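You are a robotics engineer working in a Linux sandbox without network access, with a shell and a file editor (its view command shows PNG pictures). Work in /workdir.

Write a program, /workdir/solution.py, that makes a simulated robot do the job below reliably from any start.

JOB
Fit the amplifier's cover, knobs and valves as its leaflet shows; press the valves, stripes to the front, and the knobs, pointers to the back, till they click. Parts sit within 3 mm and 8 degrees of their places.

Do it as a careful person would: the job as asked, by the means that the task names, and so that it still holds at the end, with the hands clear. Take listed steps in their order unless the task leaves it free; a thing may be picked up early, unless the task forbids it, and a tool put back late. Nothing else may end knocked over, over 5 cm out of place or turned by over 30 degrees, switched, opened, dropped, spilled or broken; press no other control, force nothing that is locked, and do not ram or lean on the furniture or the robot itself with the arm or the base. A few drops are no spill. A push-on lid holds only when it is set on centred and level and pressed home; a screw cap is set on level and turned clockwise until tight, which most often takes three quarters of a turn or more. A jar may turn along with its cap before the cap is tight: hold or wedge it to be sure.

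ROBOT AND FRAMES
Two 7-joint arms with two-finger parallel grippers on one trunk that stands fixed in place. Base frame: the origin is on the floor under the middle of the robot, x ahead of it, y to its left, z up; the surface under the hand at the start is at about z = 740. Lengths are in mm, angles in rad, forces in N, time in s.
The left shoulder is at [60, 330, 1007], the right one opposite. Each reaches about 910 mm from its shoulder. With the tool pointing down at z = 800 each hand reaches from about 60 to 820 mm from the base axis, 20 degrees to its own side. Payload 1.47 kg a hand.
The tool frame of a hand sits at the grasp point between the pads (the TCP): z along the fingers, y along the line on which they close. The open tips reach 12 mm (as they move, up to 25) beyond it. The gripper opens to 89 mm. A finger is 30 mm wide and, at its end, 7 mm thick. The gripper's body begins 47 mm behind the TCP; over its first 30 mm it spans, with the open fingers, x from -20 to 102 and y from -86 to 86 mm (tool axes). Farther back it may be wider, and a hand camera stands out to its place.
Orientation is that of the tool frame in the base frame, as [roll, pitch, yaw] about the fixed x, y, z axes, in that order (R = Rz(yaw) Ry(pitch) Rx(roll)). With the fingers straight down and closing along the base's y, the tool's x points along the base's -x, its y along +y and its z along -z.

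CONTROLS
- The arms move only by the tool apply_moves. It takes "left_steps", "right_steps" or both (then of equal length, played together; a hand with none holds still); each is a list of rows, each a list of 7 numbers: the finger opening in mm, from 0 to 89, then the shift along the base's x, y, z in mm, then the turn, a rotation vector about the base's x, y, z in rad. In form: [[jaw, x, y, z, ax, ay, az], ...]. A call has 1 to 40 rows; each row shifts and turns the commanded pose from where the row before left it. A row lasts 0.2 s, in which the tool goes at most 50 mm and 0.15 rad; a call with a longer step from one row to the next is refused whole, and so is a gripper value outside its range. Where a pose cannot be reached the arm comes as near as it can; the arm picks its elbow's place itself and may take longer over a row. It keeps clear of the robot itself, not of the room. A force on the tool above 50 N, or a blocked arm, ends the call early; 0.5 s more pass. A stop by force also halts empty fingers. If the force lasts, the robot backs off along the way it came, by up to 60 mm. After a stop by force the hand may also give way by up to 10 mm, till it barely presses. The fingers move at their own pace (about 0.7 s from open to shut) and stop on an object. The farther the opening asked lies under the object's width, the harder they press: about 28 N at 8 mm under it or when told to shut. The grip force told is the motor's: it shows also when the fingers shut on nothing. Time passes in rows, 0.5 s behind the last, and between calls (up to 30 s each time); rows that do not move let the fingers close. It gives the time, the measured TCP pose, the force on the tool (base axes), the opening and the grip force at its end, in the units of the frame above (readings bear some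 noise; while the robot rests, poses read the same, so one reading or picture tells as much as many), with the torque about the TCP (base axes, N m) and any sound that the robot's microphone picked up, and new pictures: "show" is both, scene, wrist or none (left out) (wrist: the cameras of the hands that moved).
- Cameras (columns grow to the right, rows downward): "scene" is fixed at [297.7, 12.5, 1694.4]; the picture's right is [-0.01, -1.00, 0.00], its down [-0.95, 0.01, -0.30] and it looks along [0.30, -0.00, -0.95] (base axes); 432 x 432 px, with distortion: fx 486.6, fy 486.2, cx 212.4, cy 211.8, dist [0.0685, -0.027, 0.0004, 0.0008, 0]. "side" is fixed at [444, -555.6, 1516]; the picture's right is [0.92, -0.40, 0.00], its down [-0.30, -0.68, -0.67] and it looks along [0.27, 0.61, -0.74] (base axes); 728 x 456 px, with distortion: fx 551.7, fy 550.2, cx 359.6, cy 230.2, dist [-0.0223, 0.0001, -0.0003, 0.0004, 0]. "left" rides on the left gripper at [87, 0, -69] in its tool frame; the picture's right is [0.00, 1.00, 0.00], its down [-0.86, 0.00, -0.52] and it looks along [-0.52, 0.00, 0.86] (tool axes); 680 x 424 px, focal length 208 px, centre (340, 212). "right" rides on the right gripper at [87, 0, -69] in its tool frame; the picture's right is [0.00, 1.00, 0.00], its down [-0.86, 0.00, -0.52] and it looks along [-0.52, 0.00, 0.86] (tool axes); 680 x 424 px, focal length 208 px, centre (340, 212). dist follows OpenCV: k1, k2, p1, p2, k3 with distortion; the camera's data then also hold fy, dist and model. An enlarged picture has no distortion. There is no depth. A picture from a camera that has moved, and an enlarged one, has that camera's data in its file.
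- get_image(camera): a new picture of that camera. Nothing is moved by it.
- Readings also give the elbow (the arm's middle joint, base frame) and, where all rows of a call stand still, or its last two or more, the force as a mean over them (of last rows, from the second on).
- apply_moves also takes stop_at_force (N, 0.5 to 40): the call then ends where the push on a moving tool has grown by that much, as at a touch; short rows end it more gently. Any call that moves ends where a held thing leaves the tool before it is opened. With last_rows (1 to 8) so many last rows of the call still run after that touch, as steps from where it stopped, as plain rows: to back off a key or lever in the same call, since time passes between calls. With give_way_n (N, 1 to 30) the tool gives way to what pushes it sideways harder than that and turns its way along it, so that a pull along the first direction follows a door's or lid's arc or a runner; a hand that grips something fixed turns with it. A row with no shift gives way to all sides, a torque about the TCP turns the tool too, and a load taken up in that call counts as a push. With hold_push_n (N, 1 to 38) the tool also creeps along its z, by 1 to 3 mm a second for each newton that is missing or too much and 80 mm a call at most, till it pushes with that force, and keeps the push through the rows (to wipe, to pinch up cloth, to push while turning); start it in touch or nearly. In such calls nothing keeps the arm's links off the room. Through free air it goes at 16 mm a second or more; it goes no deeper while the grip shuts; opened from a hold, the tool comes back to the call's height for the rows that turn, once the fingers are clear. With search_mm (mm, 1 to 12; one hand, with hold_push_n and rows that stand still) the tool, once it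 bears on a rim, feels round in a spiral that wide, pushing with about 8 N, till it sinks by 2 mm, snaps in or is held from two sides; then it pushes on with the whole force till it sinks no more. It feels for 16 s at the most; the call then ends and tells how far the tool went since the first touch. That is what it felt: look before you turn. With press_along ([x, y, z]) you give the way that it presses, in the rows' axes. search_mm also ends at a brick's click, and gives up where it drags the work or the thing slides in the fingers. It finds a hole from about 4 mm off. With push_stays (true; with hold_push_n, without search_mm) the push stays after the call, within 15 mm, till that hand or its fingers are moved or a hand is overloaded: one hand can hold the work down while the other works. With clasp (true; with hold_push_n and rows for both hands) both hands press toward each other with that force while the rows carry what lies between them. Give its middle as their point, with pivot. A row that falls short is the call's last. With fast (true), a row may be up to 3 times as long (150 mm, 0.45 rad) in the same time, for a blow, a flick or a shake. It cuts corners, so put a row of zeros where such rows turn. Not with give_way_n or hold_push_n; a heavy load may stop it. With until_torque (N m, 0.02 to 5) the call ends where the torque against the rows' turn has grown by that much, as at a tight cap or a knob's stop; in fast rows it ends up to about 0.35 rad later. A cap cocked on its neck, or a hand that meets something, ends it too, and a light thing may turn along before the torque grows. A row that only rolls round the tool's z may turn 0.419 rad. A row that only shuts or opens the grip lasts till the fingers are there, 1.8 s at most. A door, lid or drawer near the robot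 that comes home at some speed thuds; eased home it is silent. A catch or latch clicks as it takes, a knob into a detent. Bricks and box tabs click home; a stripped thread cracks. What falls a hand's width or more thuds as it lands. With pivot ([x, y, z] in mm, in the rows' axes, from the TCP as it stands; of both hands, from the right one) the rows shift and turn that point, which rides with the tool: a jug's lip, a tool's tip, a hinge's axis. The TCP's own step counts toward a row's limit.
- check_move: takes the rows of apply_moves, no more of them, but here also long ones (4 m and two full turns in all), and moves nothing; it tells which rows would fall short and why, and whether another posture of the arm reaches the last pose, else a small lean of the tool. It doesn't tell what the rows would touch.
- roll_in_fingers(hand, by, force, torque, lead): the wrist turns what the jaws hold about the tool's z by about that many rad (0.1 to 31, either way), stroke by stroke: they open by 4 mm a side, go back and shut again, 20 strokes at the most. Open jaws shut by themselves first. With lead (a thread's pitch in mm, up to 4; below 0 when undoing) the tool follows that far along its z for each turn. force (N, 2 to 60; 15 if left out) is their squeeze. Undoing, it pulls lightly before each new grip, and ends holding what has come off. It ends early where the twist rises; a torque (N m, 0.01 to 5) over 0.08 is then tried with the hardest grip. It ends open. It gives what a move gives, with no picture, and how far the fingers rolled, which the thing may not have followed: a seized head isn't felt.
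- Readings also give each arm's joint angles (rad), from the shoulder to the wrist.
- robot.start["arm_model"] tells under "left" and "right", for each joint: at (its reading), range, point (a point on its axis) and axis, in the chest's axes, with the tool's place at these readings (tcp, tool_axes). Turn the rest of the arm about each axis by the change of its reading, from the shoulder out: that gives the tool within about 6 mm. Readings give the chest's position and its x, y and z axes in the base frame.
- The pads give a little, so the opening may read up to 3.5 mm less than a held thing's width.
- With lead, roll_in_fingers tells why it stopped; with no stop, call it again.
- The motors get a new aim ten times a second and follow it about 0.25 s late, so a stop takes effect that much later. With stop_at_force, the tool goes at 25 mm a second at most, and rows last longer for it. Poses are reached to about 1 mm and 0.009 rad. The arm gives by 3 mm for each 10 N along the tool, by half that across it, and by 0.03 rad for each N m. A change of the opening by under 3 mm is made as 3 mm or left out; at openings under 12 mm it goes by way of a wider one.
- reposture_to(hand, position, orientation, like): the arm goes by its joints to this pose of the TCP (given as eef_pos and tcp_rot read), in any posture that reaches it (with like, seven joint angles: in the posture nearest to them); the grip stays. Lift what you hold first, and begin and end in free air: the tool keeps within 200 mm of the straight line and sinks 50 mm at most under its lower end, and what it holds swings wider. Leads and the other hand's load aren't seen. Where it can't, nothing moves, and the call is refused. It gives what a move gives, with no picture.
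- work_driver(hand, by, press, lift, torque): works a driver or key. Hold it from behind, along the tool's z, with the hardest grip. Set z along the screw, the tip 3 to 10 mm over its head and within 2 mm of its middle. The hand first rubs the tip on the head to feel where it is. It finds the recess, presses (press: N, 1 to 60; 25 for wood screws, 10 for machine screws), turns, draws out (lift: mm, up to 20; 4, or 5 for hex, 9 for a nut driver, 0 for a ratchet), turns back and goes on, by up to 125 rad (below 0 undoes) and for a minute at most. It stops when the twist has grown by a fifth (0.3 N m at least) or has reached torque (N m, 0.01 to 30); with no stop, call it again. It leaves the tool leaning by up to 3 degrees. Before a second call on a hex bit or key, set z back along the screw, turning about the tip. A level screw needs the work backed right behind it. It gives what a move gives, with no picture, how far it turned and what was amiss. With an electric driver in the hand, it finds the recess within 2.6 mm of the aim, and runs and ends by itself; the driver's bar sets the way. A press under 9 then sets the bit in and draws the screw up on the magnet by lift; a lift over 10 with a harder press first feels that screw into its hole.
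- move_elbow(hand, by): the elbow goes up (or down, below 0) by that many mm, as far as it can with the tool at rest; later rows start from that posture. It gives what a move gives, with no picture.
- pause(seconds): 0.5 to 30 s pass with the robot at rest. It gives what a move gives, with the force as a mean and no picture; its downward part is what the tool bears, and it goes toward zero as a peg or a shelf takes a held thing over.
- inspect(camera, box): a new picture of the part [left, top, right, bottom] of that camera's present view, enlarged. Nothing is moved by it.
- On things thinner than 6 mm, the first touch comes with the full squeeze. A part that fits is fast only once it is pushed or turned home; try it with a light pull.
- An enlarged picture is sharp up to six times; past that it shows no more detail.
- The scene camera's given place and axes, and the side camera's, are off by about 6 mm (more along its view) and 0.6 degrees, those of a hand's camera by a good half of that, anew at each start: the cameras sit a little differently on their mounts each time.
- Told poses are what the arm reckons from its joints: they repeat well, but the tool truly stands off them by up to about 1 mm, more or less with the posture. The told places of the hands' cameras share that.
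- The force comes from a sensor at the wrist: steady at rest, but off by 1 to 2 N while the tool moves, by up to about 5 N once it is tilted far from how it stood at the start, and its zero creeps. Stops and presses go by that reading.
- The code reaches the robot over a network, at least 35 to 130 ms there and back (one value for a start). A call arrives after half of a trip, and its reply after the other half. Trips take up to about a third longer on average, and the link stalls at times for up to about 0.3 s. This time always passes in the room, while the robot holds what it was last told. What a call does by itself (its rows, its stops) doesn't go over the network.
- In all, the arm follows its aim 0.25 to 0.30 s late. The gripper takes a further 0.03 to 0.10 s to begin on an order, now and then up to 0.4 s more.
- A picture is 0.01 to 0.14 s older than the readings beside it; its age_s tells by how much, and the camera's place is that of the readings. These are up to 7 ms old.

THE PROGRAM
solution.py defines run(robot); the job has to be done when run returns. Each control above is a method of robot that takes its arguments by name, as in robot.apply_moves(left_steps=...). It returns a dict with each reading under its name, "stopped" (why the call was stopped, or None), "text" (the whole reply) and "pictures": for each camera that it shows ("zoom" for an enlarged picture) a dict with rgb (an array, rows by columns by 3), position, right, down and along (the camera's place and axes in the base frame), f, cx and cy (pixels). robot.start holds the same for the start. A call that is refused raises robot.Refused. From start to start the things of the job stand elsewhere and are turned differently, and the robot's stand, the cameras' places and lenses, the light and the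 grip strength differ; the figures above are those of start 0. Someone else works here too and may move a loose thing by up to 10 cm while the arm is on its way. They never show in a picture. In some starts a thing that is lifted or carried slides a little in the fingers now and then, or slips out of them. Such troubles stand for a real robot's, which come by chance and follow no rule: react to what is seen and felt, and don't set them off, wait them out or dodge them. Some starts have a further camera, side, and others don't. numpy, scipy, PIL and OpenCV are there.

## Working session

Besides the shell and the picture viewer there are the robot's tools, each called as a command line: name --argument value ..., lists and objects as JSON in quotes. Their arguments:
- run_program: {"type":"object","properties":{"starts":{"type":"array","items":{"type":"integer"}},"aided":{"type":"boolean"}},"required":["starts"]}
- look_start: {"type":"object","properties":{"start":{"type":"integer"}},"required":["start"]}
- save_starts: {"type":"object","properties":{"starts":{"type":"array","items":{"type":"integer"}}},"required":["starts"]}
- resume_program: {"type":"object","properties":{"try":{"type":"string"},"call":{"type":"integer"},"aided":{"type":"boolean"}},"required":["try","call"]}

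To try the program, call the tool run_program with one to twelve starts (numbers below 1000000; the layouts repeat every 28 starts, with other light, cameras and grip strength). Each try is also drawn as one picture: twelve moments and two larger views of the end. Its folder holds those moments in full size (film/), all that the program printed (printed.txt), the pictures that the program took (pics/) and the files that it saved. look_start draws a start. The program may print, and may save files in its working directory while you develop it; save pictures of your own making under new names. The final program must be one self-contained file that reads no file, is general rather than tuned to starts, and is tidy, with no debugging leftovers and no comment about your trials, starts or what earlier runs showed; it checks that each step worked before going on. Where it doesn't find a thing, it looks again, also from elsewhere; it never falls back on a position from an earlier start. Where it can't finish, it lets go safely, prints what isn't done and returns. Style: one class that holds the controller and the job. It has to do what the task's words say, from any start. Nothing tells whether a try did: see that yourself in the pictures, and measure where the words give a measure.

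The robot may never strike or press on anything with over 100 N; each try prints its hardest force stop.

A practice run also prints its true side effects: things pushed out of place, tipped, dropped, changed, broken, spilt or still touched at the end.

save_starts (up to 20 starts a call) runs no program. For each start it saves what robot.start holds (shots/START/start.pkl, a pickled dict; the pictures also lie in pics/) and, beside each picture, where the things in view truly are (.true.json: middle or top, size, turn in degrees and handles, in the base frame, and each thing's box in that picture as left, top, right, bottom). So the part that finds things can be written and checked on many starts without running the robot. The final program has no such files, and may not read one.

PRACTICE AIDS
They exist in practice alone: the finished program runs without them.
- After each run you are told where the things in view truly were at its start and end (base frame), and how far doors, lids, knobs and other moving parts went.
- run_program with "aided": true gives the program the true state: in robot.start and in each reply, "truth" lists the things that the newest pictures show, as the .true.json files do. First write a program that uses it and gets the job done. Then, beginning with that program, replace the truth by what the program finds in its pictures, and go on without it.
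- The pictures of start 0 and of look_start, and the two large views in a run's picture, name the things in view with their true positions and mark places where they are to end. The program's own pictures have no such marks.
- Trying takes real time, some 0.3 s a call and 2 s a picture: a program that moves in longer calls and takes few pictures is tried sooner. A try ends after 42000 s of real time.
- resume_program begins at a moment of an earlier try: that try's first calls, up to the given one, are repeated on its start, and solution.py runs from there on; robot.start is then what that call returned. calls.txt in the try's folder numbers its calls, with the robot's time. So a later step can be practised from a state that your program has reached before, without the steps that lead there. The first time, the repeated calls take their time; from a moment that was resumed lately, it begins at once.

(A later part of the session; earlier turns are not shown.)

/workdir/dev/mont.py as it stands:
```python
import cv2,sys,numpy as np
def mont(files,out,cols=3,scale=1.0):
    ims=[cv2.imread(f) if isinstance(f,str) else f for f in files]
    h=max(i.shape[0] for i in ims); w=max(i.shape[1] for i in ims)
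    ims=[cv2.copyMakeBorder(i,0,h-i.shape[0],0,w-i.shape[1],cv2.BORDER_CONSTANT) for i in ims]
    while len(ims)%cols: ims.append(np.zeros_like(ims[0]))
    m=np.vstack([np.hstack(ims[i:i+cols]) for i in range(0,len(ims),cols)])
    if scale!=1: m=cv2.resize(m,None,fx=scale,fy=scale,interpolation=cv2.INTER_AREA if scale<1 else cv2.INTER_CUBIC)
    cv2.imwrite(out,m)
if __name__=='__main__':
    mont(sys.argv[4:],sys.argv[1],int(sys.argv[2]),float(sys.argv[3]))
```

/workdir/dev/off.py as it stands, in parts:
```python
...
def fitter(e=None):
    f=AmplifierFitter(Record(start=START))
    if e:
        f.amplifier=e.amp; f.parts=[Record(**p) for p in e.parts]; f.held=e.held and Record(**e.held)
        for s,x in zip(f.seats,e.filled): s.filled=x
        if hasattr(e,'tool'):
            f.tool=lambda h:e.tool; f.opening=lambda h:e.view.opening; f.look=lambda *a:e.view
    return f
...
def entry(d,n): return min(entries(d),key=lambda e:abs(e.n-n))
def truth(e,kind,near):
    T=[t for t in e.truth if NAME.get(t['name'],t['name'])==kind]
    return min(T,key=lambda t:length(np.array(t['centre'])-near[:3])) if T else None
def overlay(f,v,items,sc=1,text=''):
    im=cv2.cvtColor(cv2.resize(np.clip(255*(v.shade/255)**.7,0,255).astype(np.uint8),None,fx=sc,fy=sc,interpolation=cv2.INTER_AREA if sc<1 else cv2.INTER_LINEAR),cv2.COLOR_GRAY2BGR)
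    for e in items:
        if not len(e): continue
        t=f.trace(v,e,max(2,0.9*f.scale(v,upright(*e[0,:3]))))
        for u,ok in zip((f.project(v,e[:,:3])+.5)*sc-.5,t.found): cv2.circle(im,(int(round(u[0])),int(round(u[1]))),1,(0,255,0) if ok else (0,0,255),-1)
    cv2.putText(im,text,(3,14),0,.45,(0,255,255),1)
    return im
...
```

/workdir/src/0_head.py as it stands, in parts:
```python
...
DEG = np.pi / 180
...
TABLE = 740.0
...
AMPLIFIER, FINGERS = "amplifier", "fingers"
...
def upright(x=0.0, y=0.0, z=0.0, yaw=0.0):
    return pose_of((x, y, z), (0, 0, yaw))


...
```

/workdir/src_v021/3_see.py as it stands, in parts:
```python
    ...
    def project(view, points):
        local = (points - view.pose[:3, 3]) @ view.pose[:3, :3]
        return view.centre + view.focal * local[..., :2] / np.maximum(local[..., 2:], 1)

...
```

```bash
cd /workdir && cat src/5_job.py; cat dev/dbg.py dev/sum.py dev/show.py dev/off.py dev/build.sh
```

```text
    # ---------------------------------------------------------------- handling a part

    def approach(self, hand, part, grasp):
        """Brings the open fingers just above a part."""
        self.use(hand)
        tool, opening = part.pose @ grasp, self.width_of(part.kind, grasp) + TAKING_PLAY
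        top = carry(part.pose, KINDS[part.kind].height * UP)[2]
        self.go_above(hand, tool, opening)
        self.feel_to(hand, raised(tool, top + 14 - self.lowest(tool, opening)))

    def grip(self, hand, part, grasp):
        width = self.width_of(part.kind, grasp)
        if not self.feel_to(hand, part.pose @ grasp):
            raise Mishap(f"the hand met something beside a {part.kind}")
        self.settle(hand, part.pose @ grasp, 0.5)
        self.set_jaw(hand, 0)
        if not width - 4 < self.opening(hand) < width + 2.5:
            self.set_jaw(hand, width + TAKING_PLAY)
            raise Mishap(f"the fingers missed a {part.kind}")
        self.held = Record(kind=part.kind, pose=inverse(self.tool(hand)) @ part.pose,
                           home=part.pose)
        self.held.pose[1, 3] = 0.0

    def take(self, hand, part, grasp):
        self.approach(hand, part, grasp)
        examined = part.pose
        self.spot(hand, part, 6)
        change = step_between(examined, part.pose)
        if length(change[:3]) > 4 or length(change[3:]) > 10 * DEG:
            raise Mishap(f"a {part.kind} has moved")
        self.grip(hand, part, grasp)
        self.parts = [other for other in self.parts if other is not part]
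        self.rise(hand, 15, pace=4.0)

    def gauge(self, hand):
        """Measures how the part sits in the fingers; it may have slid, tipped or turned in them."""
        if not self.holds(hand):
            raise Mishap("a part has slipped out of the fingers")
        held, tool = self.held, self.tool(hand)
        kind, shape, pose = held.kind, KINDS[held.kind], tool @ held.pose
        view = self.look(hand, carry(pose, shape.height / 3 * UP),
                         19 + shape.half[0] + shape.height / 4)
        pivot = upright(*carry(pose, shape.grip * UP), np.arctan2(-tool[0, 1], tool[1, 1]))
        tipping = np.add(shape.wobble, 0.3)
        match = self.fit(view, kind, pose, (1, 1, 0.3, *tipping, 0.5), 2, pivot)
        for start in self.likely_slides(view, kind, pose, pivot):
            slid = self.fit(view, kind, start, (0.4, 1, 3, *tipping, 0.5), 2, pivot)
            slid.quality += np.interp((pose - slid.pose)[2, 3], (1.5, 2, 4, 20), (-0.1, 0.03, 0, -0.1))
            match = max(match, slid, key=lambda match: match.quality)
        if match.quality < 0.35:
            raise Mishap(f"the {kind} isn't in the fingers as it should be")
        marked = None if kind == "cover" else self.find_mark(view, kind, match.pose, within=27)
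        held.pose = inverse(tool) @ (match.pose if marked is None else marked)

    def likely_slides(self, view, kind, pose, pivot):
        """The poses that fit best of those which a held part can have slid or tipped into."""
        slides = grid(np.arange(-3, 4), [0], np.arange(-24, 8, 0.5))
        doubt = np.abs(slides[:, 0]) / (10 + 3 * np.abs(slides[:, 2]))
        slides, sightings = slides @ pivot[:3, :3].T, []
        for tip in grid(*[np.unique(np.arange(-4, 5) * step) for step in KINDS[kind].wobble], [0]):
            tipped = pivot @ pose_of(turn=tip * DEG) @ inverse(pivot) @ pose
            scores = self.scan(view, self.edges_seen(view, kind, tipped), slides,
                               0.5 * self.scale(view, pose)) - doubt - length(tip) / 200
            sightings.append((scores.max(), upright(*slides[scores.argmax()]) @ tipped))
        return [pose for _, pose in sorted(sightings, key=lambda sighting: -sighting[0])[:5]]

    def holds(self, hand):
        """Whether a part that was taken is still in the fingers."""
        if self.opening(hand) < 12:
            self.held = None
        return self.held is not None

    def tool_at(self, seat):
        """The tool's pose at which the part that it holds is home in a seat."""
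        return self.amplifier @ seat.pose @ inverse(self.held.pose)

    def press(self, hand, goal, stride, limit, firmly=False):
        """Pushes straight down towards a pose, until something clicks or the force is reached.

        `limit` gives the force that is allowed after a way made since the first touch.
        The arm gives sideways under load, so each step steers by both the pose and the force.
        """
        free, touch, self.clicked = self.force(hand), None, False
        for _ in range(60):
            load, height = self.force(hand) - free, self.tool(hand)[2, 3]
            if touch is None and load[2] > 1.8:
                touch = height
            if self.clicked or height < goal[2, 3] - 5 or load[2] > limit((touch or height) - height):
                break
            if not self.nudge(hand, upright(*load[:2] / 4) @ goal, -stride):
                break
        if firmly and not self.clicked and load[2] > 15:
            way = step_between(self.tool(hand), self.aim[hand])[:3]
            self.send(hand, [np.zeros(6)] * 14, hold_push_n=38, press_along=list(way / length(way)))
        self.unload(hand, free)

    def unload(self, hand, free):
        """Takes the strain out of the arm without moving the tool."""
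        self.follow(hand, [self.tool(hand)], pace=4.0)
        for _ in range(4):
            load = self.force(hand) - free
            if length(load) > 1.5:
                self.send(hand, [np.r_[0.3 * load, 0, 0, 0]])
        self.aim[hand] = self.tool(hand)

    def let_go(self, hand):
        self.set_jaw(hand, self.opening(hand) + LEAVING_PLAY)
        self.held = None
        self.rise(hand, 45)

    def lower(self, hand, goal, height):
        """Comes down to a height straight above a pose, or to just short of what it meets."""
        if not self.feel_to(hand, raised(goal, height), 4.0):
            self.rise(hand, 2)
        self.settle(hand, raised(goal, (self.tool(hand) - goal)[2, 3]), 0.15)

    def set_on(self, hand, goal, clicks):
        """Lowers the held part till it rests or clicks. Tells whether it then is at its goal."""
        kind = self.held.kind
        self.lower(hand, goal, KINDS[kind].lead + 2.5)
        if not self.holds(hand):
            raise Mishap(f"the {kind} has slipped out of the fingers")
        if clicks:
            self.press(hand, goal, 1.5, lambda way: 32 if way > 2.2 else 10)
            return self.clicked
        self.press(hand, goal, 3 if kind == "cover" else 1.5, lambda way: 6)
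        return -4 < (self.tool(hand) - goal)[2, 3] < 5

    def line_up(self, hand, seat):
        """Brings the held part over its seat, measuring both from afar and from near by."""
        for _ in range(4):
            if length((self.tool_at(seat) - self.aim[hand])[:2, 3]) > 12:
                self.go_above(hand, self.tool_at(seat))
                self.gauge(hand)
                self.locate_amplifier(hand, carry(self.amplifier, DECK * UP), 110)
                continue
            self.feel_to(hand, raised(self.tool_at(seat), KINDS[seat.kind].lead + 35))
            self.gauge(hand)
            self.locate_amplifier(hand, carry(self.amplifier, seat.pose[:3, 3]), 70)
            if length((self.tool_at(seat) - self.aim[hand])[:2, 3]) < 12:
                return
        raise Mishap(f"the {seat.kind} can't be lined up with its seat")

    def insert(self, hand, seat):
        for aside in ASIDES:
            self.line_up(hand, seat)
            if self.set_on(hand, self.tool_at(seat) @ upright(*aside), "valve" in seat.kind):
                return self.let_go(hand)
            self.rise(hand, 15, pace=3.0)
        raise Mishap(f"the {seat.kind} didn't go into its seat")

    def set_down(self, hand, pose):
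        """Puts the held part down where it can stand, to be taken again."""
        self.go_above(hand, pose @ inverse(self.held.pose))
        with contextlib.suppress(Mishap):
            self.gauge(hand)
        if not self.holds(hand):
            raise Mishap("a part has slipped out of the fingers")
        for aside in ASIDES:
            if self.set_on(hand, pose @ inverse(self.held.pose) @ upright(*aside), clicks=False):
                break
        self.parts.append(Record(kind=self.held.kind, pose=pose, examined=False))
        self.let_go(hand)

    def seated_pose(self, hand, seat):
        """Measures a part in its seat. Its twist is None if the part or its mark isn't seen."""
        kind, home, screens = seat.kind, self.amplifier @ seat.pose, self.solids(seat)
        view = self.look(hand, carry(home, KINDS[kind].height / 2 * UP), 35 + KINDS[kind].half[0])
        match = self.fit(view, kind, home, (0.7, 0.7, 2, 0.5, 0.5, 2 * (kind == "cover")), 2.5,
                         screens=screens)
        if match.quality < 0.4:
            return Record(pose=home, twist=None)
        marked = match.pose if kind == "cover" else self.find_mark(view, kind, match.pose, screens, 45)
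        return Record(pose=match.pose, twist=None if marked is None else yaw_of(inverse(home) @ marked))

    def twist_of(self, hand, seat):
        """How far a seated part is turned, seen from where the hand is or else from the front."""
        home = self.amplifier @ seat.pose
        front = yaw_of(home) + TURN / 4 - self.bearing(hand, home[:3, 3])
        twist = self.seated_pose(hand, seat).twist
        for swing in np.array([0, 45, -45]) * DEG:
            if twist is None:
                self.go_and_see(hand, home[:3, 3], (front + swing) % TURN, KINDS[seat.kind].vantage, 90)
                self.locate_amplifier(hand, carry(self.amplifier, DECK * UP), 110)
                twist = self.seated_pose(hand, seat).twist
        return twist

    def true_up(self, seat):
        """Turns a part in its seat until it points the right way. Tells what stays wrong."""
        twist = self.twist_of(self.working_hand, seat)
        for _ in range(3):
            if twist is None or abs(twist) < 3.5 * DEG:
                break
            home = self.amplifier @ seat.pose
            part = Record(kind=seat.kind, pose=home @ upright(yaw=twist))
            plan = self.plan(part, home, seat)
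            if not np.isfinite(plan.cost):
                break
            self.approach(plan.hand, part, plan.grasp)
            free = self.force(plan.hand)
            self.grip(plan.hand, part, plan.grasp)
            self.follow(plan.hand, [home @ inverse(part.pose) @ self.tool(plan.hand)])
            self.unload(plan.hand, free)
            self.let_go(plan.hand)
            twist = self.twist_of(plan.hand, seat)
        if twist is None:
            return "couldn't be checked"
        return "points the wrong way" if abs(twist) > 7 * DEG else None

    def press_knob(self, hand, seat):
        """Presses on a knob's middle with the rounded corner of the shut fingers, till it clicks."""
        top = carry(self.seated_pose(hand, seat).pose, KINDS["knob"].height * UP)
        self.set_jaw(hand, 0)
        corners = carry(self.aim[hand], [(x, 0, self.fingertip(0) - 4) for x in (-11, 11)])
        goal = upright(*top + 4 * UP - corners[corners[:, 2].argmin()]) @ self.aim[hand]
        for _ in range(3):
            self.lower(hand, goal, 3)
            self.press(hand, goal, 2.5, lambda way: 24, firmly=True)
            if self.clicked:
                break
        self.rise(hand, 45)
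        return self.clicked

    # ---------------------------------------------------------------- the job

    def best_plan(self, part, goal, but):
        """The plan for a part; a cover may also go on turned by half a turn."""
        plans = []
        for flip in (0, np.pi)[:1 + (part.kind == "cover")]:
            turned = Record(kind=part.kind, pose=part.pose @ upright(yaw=flip))
            plans.append(Record(**vars(self.plan(turned, goal, but)), part=but, pose=turned.pose))
        return min(plans, key=lambda plan: plan.cost)

    def stopovers(self, part):
        """Poses in which a part can be put down on its way."""
        places = [part.pose[:3, 3]]
        if "valve" not in part.kind:
            others = [other.pose for other in self.parts] + [self.amplifier]
            ground = cv2.convexHull(np.array([pose[:2, 3] for pose in others], np.float32))
            places = grid(*[np.arange(middle - 400, middle + 400, 35) for middle in MIDDLE], [TABLE])
            room = np.min([gap(solid, places + 10 * UP) for solid in self.solids(part)], axis=0)
            room = np.minimum(room, -self.clutter_depth(places))
            places = [place for place in places[room > 25 + KINDS[part.kind].half[0]]
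                      if cv2.pointPolygonTest(ground, tuple(place[:2]), True) > -25]
            places.sort(key=lambda place: length(place[:2] - (420, 0)))
        return [upright(*place, yaw) for place in places[:15:3] for yaw in np.arange(0, 360, 30) * DEG]

    def plan_stopover(self, part, goal):
        """The plan to the pose from which a second grasp brings a part to its goal best."""
        plans = [self.best_plan(part, pose, part) for pose in self.stopovers(part)]
        for plan in plans:
            if np.isfinite(plan.cost):
                plan.cost += self.best_plan(Record(kind=part.kind, pose=plan.goal), goal, part).cost
        return min(plans, key=lambda plan: plan.cost, default=Record(cost=np.inf))

    def choose(self, kind):
        """The seat to fill next and its plan, leaving the other part of the kind a good one."""
        choices = [[(seat, self.best_plan(part, self.amplifier @ seat.pose, part))
                    for part, seat in zip(self.loose(kind), seats)]
                   for seats in itertools.permutations(self.open_seats(kind))]
        choice = min(choices, key=lambda choice: sum(min(plan.cost, 999) for _, plan in choice))
        return min(choice, key=lambda pair: pair[1].cost)

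    def fit_one(self, kind):
        self.sweep(kind)
        if self.amplifier is None or not self.loose(kind):
            raise Mishap(f"no {kind if self.amplifier is not None else AMPLIFIER} is to be found")
        for part in self.loose(kind):
            if not part.examined:
                self.examine(part)
        seat, plan = self.choose(kind)
        if plan.cost > 40:
            stopover = self.plan_stopover(plan.part, plan.goal)
            if stopover.cost + 15 < plan.cost:
                seat, plan = None, stopover
        if not np.isfinite(plan.cost):
            raise Mishap(f"no hand can bring a {kind} to its place")
        hand, plan.part.pose = plan.hand, plan.pose
        self.take(hand, plan.part, plan.grasp)
        if seat is None:
            return self.set_down(hand, plan.goal)
        self.insert(hand, seat)
        seat.filled, seat.fault = True, "hasn't clicked"
        if kind != "knob" or self.press_knob(hand, seat):
            seat.fault = "couldn't be checked"
            seat.fault = self.true_up(seat)

    def clear_away(self):
        """Puts back what a hand still holds, and takes both hands out of the way."""
        if self.held and self.holds(self.working_hand):
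            self.set_down(self.working_hand, self.held.home)
        for hand in SIDES:
            self.park(hand)

    def attempt(self, *steps):
        """Does steps in their order, and tells whether they all worked."""
        try:
            for step in steps:
                step()
        except (Mishap, self.robot.Refused) as mishap:
            print(f"Interrupted: {mishap}.")
            return False
        return True

    def fit_all(self):
        for kind in KINDS:
            while self.open_seats(kind):
                self.fit_one(kind)

    def run(self):
        for _ in range(PATIENCE):
            if self.attempt(self.clear_away, self.survey, self.fit_all):
                break
        for _ in range(3):
            if self.attempt(self.clear_away):
                break
        faults = [f"a {seat.kind} {seat.fault}" for seat in self.seats if seat.fault]
        print("Not done: " + "; ".join(faults) + "." if faults else "The amplifier is complete.")


def run(robot):
    AmplifierFitter(robot).run()


import pickle, time, traceback
np.set_printoptions(precision=1, suppress=True, linewidth=200)
TN={'cover':'transformer cover','knob':'control knob',AMPLIFIER:'valve amplifier'}
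class Spy:
    def __init__(s,robot): s.r=robot; s.start=robot.start; s.Refused=robot.Refused; s.truth=robot.start.get('truth') or []; s.n=0; s.out=open('log.txt','w',buffering=1); s.t=0
    def log(s,*a): print(f'[{s.n}]',*a,file=s.out)
    def __getattr__(s,name):
        fn=getattr(s.r,name)
        def call(**k):
            r=fn(**k); s.n+=1; s.t=r.get('t',s.t)
            if r.get('truth'): s.truth=r['truth']
            if r.get('stopped') or r.get('heard'): s.log('  !',name,r.get('stopped'),r.get('heard'))
            return r
        return call
class Dbg(AmplifierFitter):
    views=[]; depth=0
    def vs(s,kind,pose):
        T=[t for t in s.robot.truth if t['name']==TN.get(kind,kind)]
        c=carry(pose,UP*(43 if kind==AMPLIFIER else (KINDS[kind].height-KINDS[kind].stem)/2))
        if not T: return f'at {c} yaw {yaw_of(pose)/DEG:.0f} tilt {np.degrees(np.arccos(min(1,pose[2,2]))):.0f}'
        t=min(T,key=lambda t:length(c-t['centre']))
        return f"err {c-t['centre']} yaw {wrapped(yaw_of(pose)-t['yaw']*DEG)/DEG:.1f} tilt {np.degrees(np.arccos(min(1,pose[2,2]))):.0f}/{t['tilt']}"
    def keep(s,v,**k):
        v.n=s.robot.n
        s.views.append(dict(n=v.n,caller=[f.name for f in traceback.extract_stack() if f.name not in('keep','look','w')][-1],truth=s.robot.truth,held=s.held and dict(vars(s.held)),amp=s.amplifier,filled=[x.filled for x in s.seats],parts=[dict(vars(p)) for p in s.parts],**k,view={a:(np.rint(x).astype(np.uint8) if a=='shade' else x) for a,x in vars(v).items() if a!='slopes'}))
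        return v
    def look(s,hand,point,radius): return s.keep(super().look(hand,point,radius),hand=hand,point=point,radius=radius,tool=s.tool(hand))
    def look_from_above(s): return s.keep(super().look_from_above())
    def fit(s,*a,**k):
        m=super().fit(*a,**k); s.qs.append(m.quality); return m
    def nudge(s,hand,goal,climb):
        r=super().nudge(hand,goal,climb); s.trail.append((*step_between(goal,s.tool(hand))[:3],*s.force(hand))); return r
    def follow(s,hand,poses,*a,**k):
        r=super().follow(hand,poses,*a,**k); m=step_between(poses[-1],s.tool(hand))
        if not s.reading['stopped'] and (length(m[:3])>6 or length(m[3:])>.05): s.robot.log('NOTE short',m[:3],m[3:]/DEG,[f.name for f in traceback.extract_stack()][-4:-1])
        return r
    qs=[]; trail=[]
def wrap(name,after):
    base=getattr(AmplifierFitter,name)
    def w(s,*a,**k):
        s.qs=[]; s.trail=[]; t0=time.process_time(); s.before=s.held and s.held.pose
        try: r=base(s,*a,**k)
        except Exception as e:
            s.robot.log(name,'RAISED',repr(e),f'q{max(s.qs,default=0):.2f}'); raise
        s.robot.log(name,after(s,r,*a,**k),f'q{max(s.qs):.2f}' if s.qs else '',f'cpu{time.process_time()-t0:.0f}' if time.process_time()-t0>3 else ''); s.qs=[]
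        return r
    setattr(Dbg,name,w)
wrap('survey',lambda s,r:(s.amplifier is not None and s.vs(AMPLIFIER,s.amplifier) or 'NO AMP')+''.join(f'\n     {p.kind} {s.vs(p.kind,p.pose)}' for p in s.parts))
wrap('calibrate',lambda s,r,h:f'{h} {s.mounts[h][:3,3]} scene {s.scene_error}')
wrap('locate_amplifier',lambda s,r,*a:s.vs(AMPLIFIER,s.amplifier)+f' {s.amplifier[:2,3].round(2).tolist()}')
wrap('spot',lambda s,r,h,p,*a:f'{h} {p.kind} {r} {s.vs(p.kind,p.pose)}')
wrap('take',lambda s,r,h,p,g:f'{h} {p.kind} w{s.opening(h)} f{s.reading[h+"_gripper_force"]} lean{np.degrees(np.arcsin(g[2,0])):.0f} side{np.degrees(np.arctan2(g[0,0],-g[1,0])):.0f} wind{s.posture(h,s.tool(h))[1]/DEG:.0f} t{s.robot.t:.0f}')
wrap('gauge',lambda s,r,h,*a,**k:f'{s.vs(s.held.kind,s.tool(h)@s.held.pose)} change {step_between(s.before,s.held.pose)/(1,1,1,DEG,DEG,DEG)} w{s.opening(h)}')
wrap('seated_pose',lambda s,r,h,seat:s.vs(seat.kind,r.pose)+f' off {step_between(s.amplifier@seat.pose,r.pose)[:3]} twist {r.twist and round(r.twist/DEG,1)}')
wrap('true_up',lambda s,r,seat:f'NOTE {r}' if r else '')
wrap('grip',lambda s,r,h,p,g:'' if hasattr(p,'examined') else 'NOTE regrip '+p.kind)
wrap('set_on',lambda s,r,*a:r)
wrap('press_knob',lambda s,r,*a:r)
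wrap('set_down',lambda s,r,h,p:f'NOTE {p[:3,3]}')
wrap('press',lambda s,r,*a,**k:f'{r} '+' '.join(f'{t[2]:.1f}/{t[5]:.0f}' for t in s.trail)+f' end {np.array(s.trail[-1]) if s.trail else 0}')
def run(robot):
    f=Dbg(Spy(robot))
    try: f.run()
    except Exception: f.robot.log(traceback.format_exc()); print('CRASH')
    print('filled',sum(x.filled for x in f.seats),'calls',f.robot.n,'t',f.robot.t)
    pickle.dump(f.views,open('log.pkl','wb'))
# summary of logs: python3 dev/sum.py 015
import sys,glob,re
for d in sorted(glob.glob(f'runs/{sys.argv[1]}_*')):
    L=open(d+'/log.txt').read().splitlines()
    print('==',d[5:],open(d+'/printed.txt').read().strip().splitlines()[-1])
    for i,l in enumerate(L):
        big=False
        m=re.search(r'(gauge|spot \w+ [a-z ]+ True|locate_amplifier) err \[([^]]*)\] yaw (\S+)',l)
        if m:
            e=[abs(float(x)) for x in m[2].split()]; y=abs(float(m[3])); big=max(e[:2])>1.9 or e[2]>2.5 or min(y,180-y)>3.5
        if big or 'RAISED' in l or 'set_on False' in l or 'press_knob False' in l or 'Error' in l or ('!' in l and 'snap' not in l) or 'NOTE' in l or 'twist None' in l: print('  ',re.sub(r'apply_moves |RuntimeError|; the commanded pose.*got','',l)[:int(sys.argv[2]) if len(sys.argv)>2 else 170])
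# usage: show.py cols scale run:n run:n ...   (draws the prior model in each logged view)
exec(open('dev/off.py').read())
ims=[]
for a in sys.argv[3:]:
    d,ns=a.split(':'); E=entries(d)
    for n in ns.split(','):
        e=min(E,key=lambda e:abs(e.n-int(n))); f=fitter(e); it=[]
        if e.caller=='gauge': it=[f.edges_seen(e.view,f.held.kind,e.tool@f.held.pose,mark=True)]
        elif e.caller=='locate_amplifier': it=[f.edges_seen(e.view,AMPLIFIER,e.amp,f.screens(e.hand))]
        else: it=[f.edges_seen(e.view,p.kind,p.pose,mark=True) for p in f.parts]
        ims.append(overlay(f,e.view,it,float(sys.argv[2]),f'{e.run} {e.n} {e.caller}'))
mont(ims,'view/a.png',int(sys.argv[1]))
import json,glob,pickle,sys,time,os
exec(''.join(open(f).read() for f in sorted(glob.glob('src/*.py'))))
np.set_printoptions(precision=2,suppress=True,linewidth=200)
NAME={'transformer cover':'cover','control knob':'knob','valve amplifier':AMPLIFIER}
START=pickle.load(open('shots/0/start.pkl','rb'))
def fitter(e=None):
    f=AmplifierFitter(Record(start=START))
    if e:
        f.amplifier=e.amp; f.parts=[Record(**p) for p in e.parts]; f.held=e.held and Record(**e.held)
        for s,x in zip(f.seats,e.filled): s.filled=x
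        if hasattr(e,'tool'):
            f.tool=lambda h:e.tool; f.opening=lambda h:e.view.opening; f.look=lambda *a:e.view
    return f
def entries(d):
    d=d if d.startswith('runs') else glob.glob(f'runs/{d}')[0]
    E=[Record(**e,run=d[5:]) for e in pickle.load(open(d+'/log.pkl','rb'))]
    for e in E: e.view=Record(**{**e.view,'shade':e.view['shade'].astype(np.float32),'slopes':{}})
    return E
def entry(d,n): return min(entries(d),key=lambda e:abs(e.n-n))
def truth(e,kind,near):
    T=[t for t in e.truth if NAME.get(t['name'],t['name'])==kind]
    return min(T,key=lambda t:length(np.array(t['centre'])-near[:3])) if T else None
def overlay(f,v,items,sc=1,text=''):
    im=cv2.cvtColor(cv2.resize(np.clip(255*(v.shade/255)**.7,0,255).astype(np.uint8),None,fx=sc,fy=sc,interpolation=cv2.INTER_AREA if sc<1 else cv2.INTER_LINEAR),cv2.COLOR_GRAY2BGR)
    for e in items:
        if not len(e): continue
        t=f.trace(v,e,max(2,0.9*f.scale(v,upright(*e[0,:3]))))
        for u,ok in zip((f.project(v,e[:,:3])+.5)*sc-.5,t.found): cv2.circle(im,(int(round(u[0])),int(round(u[1]))),1,(0,255,0) if ok else (0,0,255),-1)
    cv2.putText(im,text,(3,14),0,.45,(0,255,255),1)
    return im
sys.path.insert(0,'dev')
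from mont import mont
#!/bin/sh
cd /workdir; cat src/*.py > solution.py
[ "$1" = dbg ] && cat dev/dbg.py >> solution.py
python3 -m py_compile solution.py && wc -l solution.py
```

```bash
cd /workdir && cut -c1-220 runs/024_start21/log.txt | head -60; echo ======; cut -c1-260 runs/024_start23/log.txt | head -120
```

```text
[15] survey err [ 4.2 16.7  0. ] yaw 0.8 tilt 0/0
     small valve err [ 5.6 18.2  0.5] yaw 41.0 tilt 0/0
     small valve err [ 6.2 16.7  0.5] yaw 126.0 tilt 0/0
     rectifier valve err [ 3.  14.8  0. ] yaw 128.0 tilt 0/0
     large valve err [ 1.8 15.3  0. ] yaw 58.0 tilt 0/0
     large valve err [ 3.1 13.9  0. ] yaw 153.0 tilt 0/0
     cover err [ 2.1 19.1  0.4] yaw -179.3 tilt 0/0
     knob err [ 5.2 19.9 -0.2] yaw 36.0 tilt 0/0
     knob err [ 5.4 19.5 -0.2] yaw 135.0 tilt 0/0 q0.91 cpu49
[27] locate_amplifier err [0.4 0.2 0. ] yaw 0.2 tilt 0/0 [598.37, -13.77] q0.97 
[27] calibrate left [ 85.    1.  -66.1] scene [ -3.8 -16.4   0. ] q0.97 
[30] spot RAISED RuntimeError("a cover isn't where it was seen") q0.40
[43] survey err [0.4 0.3 0. ] yaw 0.8 tilt 0/0
     small valve err [1.8 1.8 0.5] yaw 41.0 tilt 0/0
     small valve err [2.4 0.3 0.5] yaw 126.0 tilt 0/0
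     rectifier valve err [-0.6 -1.5  0. ] yaw 128.0 tilt 0/0
     large valve err [-2.  -1.2  0. ] yaw 58.0 tilt 0/0
     large valve err [-0.8 -2.5  0. ] yaw 153.0 tilt 0/0
     cover err [-1.7  2.7  0.4] yaw 0.8 tilt 0/0
     knob err [ 1.4  3.5 -0.2] yaw 36.0 tilt 0/0
     knob err [ 1.6  3.  -0.2] yaw 135.0 tilt 0/0 q0.95 cpu48
[54] locate_amplifier err [0.6 0.5 0. ] yaw 0.3 tilt 0/0 [598.58, -13.52] q0.96 
[54] calibrate right [ 86.2   2.2 -67.5] scene [ -3.8 -16.4   0. ] q0.99 
[57] spot RAISED RuntimeError("a cover isn't where it was seen") q0.43
[70] survey err [ 0.4  0.3 -0. ] yaw 0.8 tilt 0/0
     small valve err [1.8 1.8 0.5] yaw 41.0 tilt 0/0
     small valve err [2.4 0.2 0.5] yaw 126.0 tilt 0/0
     rectifier valve err [-0.8 -1.6  0. ] yaw 128.0 tilt 0/0
     large valve err [-2.  -1.2  0. ] yaw 58.0 tilt 0/0
     large valve err [-0.8 -2.5  0. ] yaw 153.0 tilt 0/0
     cover err [-1.8  2.7  0.4] yaw 0.8 tilt 0/0
     knob err [ 1.4  3.5 -0.2] yaw 36.0 tilt 0/0
     knob err [ 1.6  3.  -0.2] yaw 135.0 tilt 0/0 q0.95 cpu45
[73] spot RAISED RuntimeError("a cover isn't where it was seen") q0.41
[86] survey err [0.4 0.3 0. ] yaw 0.8 tilt 0/0
     small valve err [1.8 1.8 0.5] yaw 41.0 tilt 0/0
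     small valve err [2.4 0.3 0.5] yaw 126.0 tilt 0/0
     rectifier valve err [-0.9 -1.7  0. ] yaw 128.0 tilt 0/0
     large valve err [-0.7 -2.5  0. ] yaw 153.0 tilt 0/0
     large valve err [-2.  -1.2  0. ] yaw 58.0 tilt 0/0
     knob err [ 1.4  3.5 -0.2] yaw 36.0 tilt 0/0
     knob err [ 1.6  3.  -0.2] yaw 135.0 tilt 0/0 q0.95 cpu47
[103] spot RAISED RuntimeError("a cover isn't where it was seen") q0.40
[117] survey err [0.4 0.3 0. ] yaw 0.8 tilt 0/0
     small valve err [1.8 1.8 0.5] yaw 41.0 tilt 0/0
     small valve err [2.4 0.3 0.5] yaw 126.0 tilt 0/0
     rectifier valve err [-0.8 -1.6  0. ] yaw 128.0 tilt 0/0
     large valve err [-2.  -1.2  0. ] yaw 58.0 tilt 0/0
     large valve err [-0.8 -2.5  0. ] yaw 153.0 tilt 0/0
     knob err [ 1.4  3.5 -0.2] yaw 36.0 tilt 0/0
     knob err [ 1.6  3.  -0.2] yaw 135.0 tilt 0/0 q0.95 cpu46
[160] survey err [0.4 0.3 0. ] yaw 0.8 tilt 0/0
     small valve err [1.8 1.8 0.5] yaw 41.0 tilt 0/0
     small valve err [2.4 0.3 0.5] yaw 126.0 tilt 0/0
     rectifier valve err [-0.7 -1.6  0. ] yaw 128.0 tilt 0/0
     large valve err [-0.7 -2.5  0. ] yaw 153.0 tilt 0/0
     large valve err [-2.  -1.2  0. ] yaw 58.0 tilt 0/0
     knob err [ 1.4  3.5 -0.2] yaw 36.0 tilt 0/0
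     knob err [ 1.6  3.  -0.2] yaw 135.0 tilt 0/0 q0.95 cpu48
[203] survey err [0.4 0.3 0. ] yaw 0.8 tilt 0/0
======
[15] survey NO AMP q0.38 cpu29
[38] locate_amplifier err [ 0.3 -1.9  0. ] yaw -0.3 tilt 0/0 [590.32, -11.91] q0.96 
[38] calibrate right [ 86.4  -0.9 -72.4] scene [-5.8 -0.7  0. ] q0.96 
[44] spot right cover True err [ 287.6 -309.9    0.4] yaw -164.9 tilt 0/0 q0.46 
[48] spot RAISED RuntimeError("a cover isn't where it was seen") q0.30
[48] take RAISED RuntimeError("a cover isn't where it was seen") q0.30
[61] survey NO AMP q0.33 cpu28
[88] locate_amplifier err [-0.2  1.   0. ] yaw -0.6 tilt 0/0 [589.75, -9.04] q0.98 
[88] calibrate left [ 88.6   0.8 -75.4] scene [-5.8 -0.7  0. ] q0.98 
[97] spot left cover True err [ 0.7 -0.7  0.4] yaw 179.6 tilt 0/0 q0.77 
[104] spot RAISED RuntimeError("a cover isn't where it was seen") q0.17
[104] take RAISED RuntimeError("a cover isn't where it was seen") q0.17
[117] survey NO AMP q0.33 cpu28
[142] spot left cover True err [-0.7  1.2  0.4] yaw 179.4 tilt 0/0 q0.73 
[148] spot right cover True err [0.5 0.5 0.4] yaw -179.9 tilt 0/0 q1.00 
[150] grip   
[151] take right cover w50.0 f28.0 lean-14 side-90 wind127 t424  
[154] gauge err [ 0.8 -0.  -2.2] yaw 179.7 tilt 1/0 change [-0.7 -0.1  2.1 -0.1 -1.2  0.4] w50.0 q0.78 
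[155] locate_amplifier err [ 0.5 -0.   0. ] yaw -0.3 tilt 0/0 [590.47, -10.03] q0.91 
[157] gauge err [-0.2 -0.  -2. ] yaw 179.8 tilt 1/1 change [-1.5  0.   0.2 -0.  -1.2 -0. ] w50.0 q0.76 
[158] locate_amplifier err [0.4 0.  0. ] yaw -0.2 tilt 0/0 [590.42, -9.98] q0.78 
[170] press None 41.0/-1 38.7/1 37.4/4 37.3/8 end [-0.2  0.7 37.3 -4.9  0.8  8.5]  
[170] set_on False  
[173] gauge err [-0.8  0.2 -1.3] yaw 179.8 tilt 1/2 change [-0.3  0.  -0.  -0.  -0.3  0. ] w50.0 q0.81 
[174] locate_amplifier err [0.  0.2 0. ] yaw -0.2 tilt 0/0 [590.03, -9.85] q0.79 
[194] press None 41.4/-1 39.4/0 37.6/4 32.1/0 28.2/-1 26.0/0 22.6/0 19.6/0 17.5/1 13.6/1 10.6/1 9.5/4 8.9/7 end [ 0.5  0.6  8.9 -5.7  1.3  6.6]  
[194] set_on False  
[197] gauge err [-0.5 -0.  -1.9] yaw 179.8 tilt 0/2 change [ 0.1  0.  -0.1 -0.  -0.1 -0.1] w50.0 q0.81 
[198] locate_amplifier err [0.2 0.1 0. ] yaw -0.2 tilt 0/0 [590.19, -9.86] q0.78 
[208] press None 41.2/-1 39.2/2 38.1/6 end [-0.8  1.5 38.1 -4.   0.4  5.6]  
[208] set_on False  
[211] gauge err [-0.2  0.7 -1.9] yaw 179.7 tilt 0/3 change [-0.   0.1 -0.  -0.  -0.  -0.1] w50.0 q0.81 
[212] locate_amplifier err [0.2 0.  0. ] yaw -0.2 tilt 0/0 [590.17, -9.97] q0.79 
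[234] press None 41.4/-0 37.6/-1 35.0/-0 32.6/-0 29.3/0 26.4/-0 23.2/-0 20.1/-0 16.7/-1 14.7/-0 11.0/-1 8.6/-1 7.8/4 5.7/5 5.5/9 end [ 0.5  0.5  5.5 -1.7  0.6  8.7]  
[234] set_on False  
[237] gauge err [-0.   0.1 -1.7] yaw 179.9 tilt 0/3 change [-0.2  0.1 -0.  -0.1 -0.3 -0.2] w50.0 q0.78 
[238] locate_amplifier err [ 0.3 -0.2  0. ] yaw -0.2 tilt 0/0 [590.27, -10.16] q0.77 
[254] press None 42.1/-1 39.0/-0 34.2/-1 32.2/0 29.5/0 27.3/1 23.9/1 20.0/0 17.3/1 14.7/1 11.7/1 10.9/4 7.6/5 6.7/6 end [ 0.3  0.2  6.7 -4.9  3.   6.5]  
[254] set_on False  
[257] gauge err [-1.2 -0.1 -1.8] yaw 179.8 tilt 0/3 change [-0.1  0.  -0.  -0.1 -0.2 -0.1] w50.0 q0.76 
[258] locate_amplifier err [-0.1  0.1  0. ] yaw -0.3 tilt 0/0 [589.9, -9.92] q0.79 
[269] press None 41.4/-0 38.4/1 38.2/5 37.6/9 end [-0.2  0.2 37.6 -4.3 -1.4  9.3]  
[269] set_on False  
[272] gauge err [-0.8  0.5 -1.4] yaw 179.9 tilt 0/3 change [ 0.1  0.  -0.1 -0.1  0.1 -0. ] w50.0 q0.81 
[273] locate_amplifier err [0.1 0.1 0. ] yaw -0.3 tilt 0/0 [590.07, -9.86] q0.78 
[284] press None 42.1/1 42.0/5 42.2/10 end [ 0.5  0.2 42.2 -0.3 -1.5  9.8]  
[284] set_on False  
[287] gauge err [-0.3  0.4 -1.3] yaw -179.2 tilt 0/3 change [-0.1  0.  -0.  -0.1 -0.  -0. ] w50.0 q0.83 
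[288] locate_amplifier err [ 0.  -0.1  0. ] yaw -0.2 tilt 0/0 [590.05, -10.1] q0.77 
[310] press None 41.4/-1 39.1/-0 35.8/-0 32.0/-1 29.4/-0 26.3/-1 24.2/-1 20.4/-1 18.1/-0 14.4/0 13.7/3 11.9/4 8.5/3 7.7/6 end [ 0.4  0.2  7.7  4.1 -0.4  6.3]  
[310] set_on False  
[314] gauge err [-0.7 -0.  -2.1] yaw -179.7 tilt 0/3 change [-0.   0.1  0.1 -0.  -0.  -0. ] w50.0 q0.76 
[337] press None 40.7/-1 37.4/-0 34.5/-1 31.2/-0 28.6/-0 24.8/-0 22.7/-0 19.2/-0 16.6/-0 13.4/-0 10.0/-1 7.4/-0 4.6/-0 0.9/-1 -0.5/2 -0.6/7 end [ 0.5  0.3 -0.6 -0.2 -1.   7. ]  
[337] set_down RAISED TypeError("<lambda>() got an unexpected keyword argument 'clicks'") q0.00
[337] Traceback (most recent call last):
  File "solution.py", line 1428, in run
    try: f.run()
         ~~~~~^^
  File "solution.py", line 1353, in run
    if self.attempt(self.clear_away, self.survey, self.fit_all):
       ~~~~~~~~~~~~^^^^^^^^^^^^^^^^^^^^^^^^^^^^^^^^^^^^^^^^^^^^
  File "solution.py", line 1340, in attempt
    step()
    ~~~~^^
  File "solution.py", line 1332, in clear_away
    self.set_down(self.working_hand, self.held.home)
    ~~~~~~~~~~~~~^^^^^^^^^^^^^^^^^^^^^^^^^^^^^^^^^^^
  File "solution.py", line 1407, in w
    try: r=base(s,*a,**k)
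           ~~~~^^^^^^^^^^
  File "solution.py", line 1201, in set_down
    if self.set_on(hand, pose @ inverse(self.held.pose) @ upright(*aside), clicks=False):
       ~~~~~~~~~~~^^^^^^^^^^^^^^^^^^^^^^^^^^^^^^^^^^^^^^^^^^^^^^^^^^^^^^^^^^^^^^^^^^^^^^
  File "solution.py", line 1410, in w
    s.robot.log(name,after(s,r,*a,**k),f'q{max(s.qs):.2f}' if s.qs else '',f'cpu{time.process_time()-t0:.0f}' if time.process_time()-t0>3 else ''); s.qs=[]
                     ~~~~~^^^^^^^^^^^^
TypeError: <lambda>() got an unexpected keyword argument 'clicks'
```

```bash
cd /workdir && python3 dev/show.py 3 0.7 024_start21:30,57,252 024_start23:44,48,104 && python3 -c "
from PIL import Image; print(Image.open('view/a.png').size)"
```

```text
(1428, 594)
```

View /workdir/view/a.png

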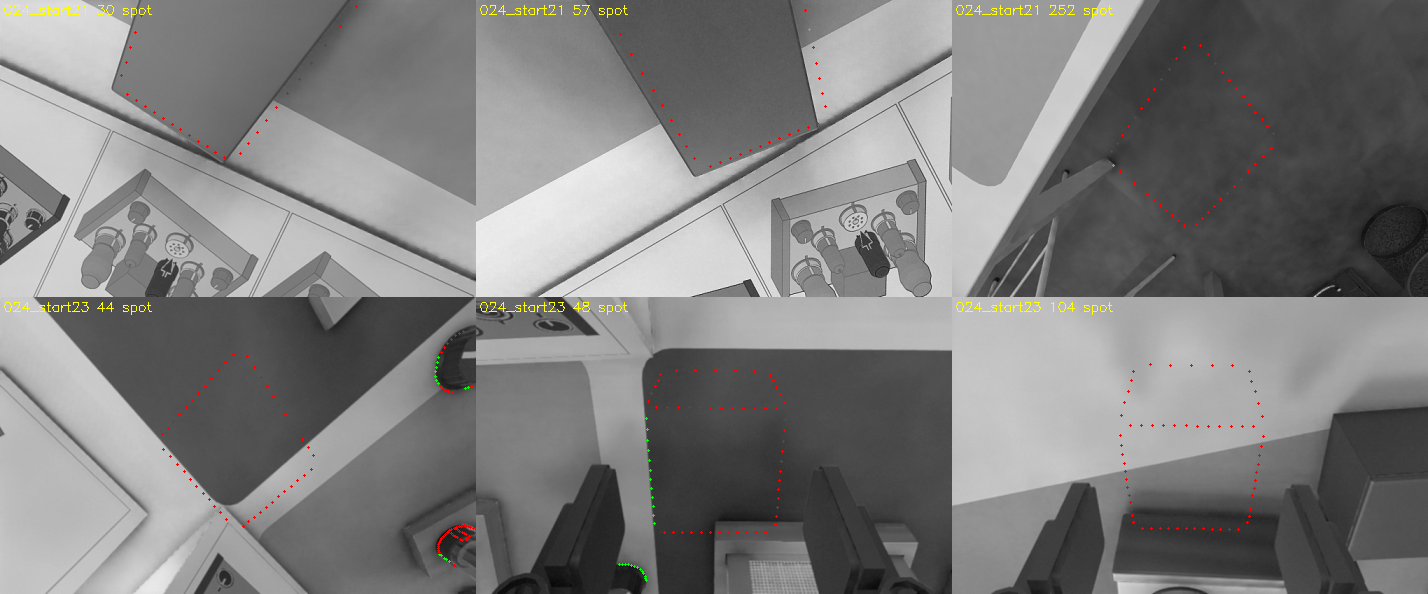

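```bash
cd /workdir
sed -i "s/wrap('set_on',lambda s,r,\*a:r)/wrap('set_on',lambda s,r,*a,**k:r)/" dev/dbg.py
python3 - <<'E'
exec(open('dev/off.py').read())
e=entry('024_start23',15); f=fitter(e)
t=truth(e,AMPLIFIER,np.zeros(3)); print(t)
p=upright(*t['centre'][:2],TABLE,t['yaw']*DEG)
im=overlay(f,e.view,[],0.75)
px=f.project(e.view,p[:3,3]).astype(int)
crop=np.clip(e.view.shade[px[1]-160:px[1]+160,px[0]-160:px[0]+160],0,255).astype(np.uint8)
mont([im,cv2.cvtColor(cv2.resize(crop,None,fx=3,fy=3),cv2.COLOR_GRAY2BGR)],'view/a.png',2)
E
ls runs/024_start23 runs/024_start23/pics | head -30
```

```text
{'name': 'valve amplifier', 'centre': [590.0, -10.0, 783.0], 'size': [190.0, 136.0, 86.0], 'yaw': 161.0, 'tilt': 0, 'foot_top_z': [740.0, 826.0]}
runs/024_start23:
calls.txt
film
film.png
log.pkl
log.txt
pics
printed.txt
solution.py

runs/024_start23/pics:
000_left.json
000_left.png
000_right.json
000_right.png
000_scene.json
000_scene.png
000_side.json
000_side.png
009_zoom.json
009_zoom.png
010_zoom.json
010_zoom.png
011_zoom.json
011_zoom.png
012_zoom.json
012_zoom.png
013_zoom.json
013_zoom.png
014_zoom.json
```

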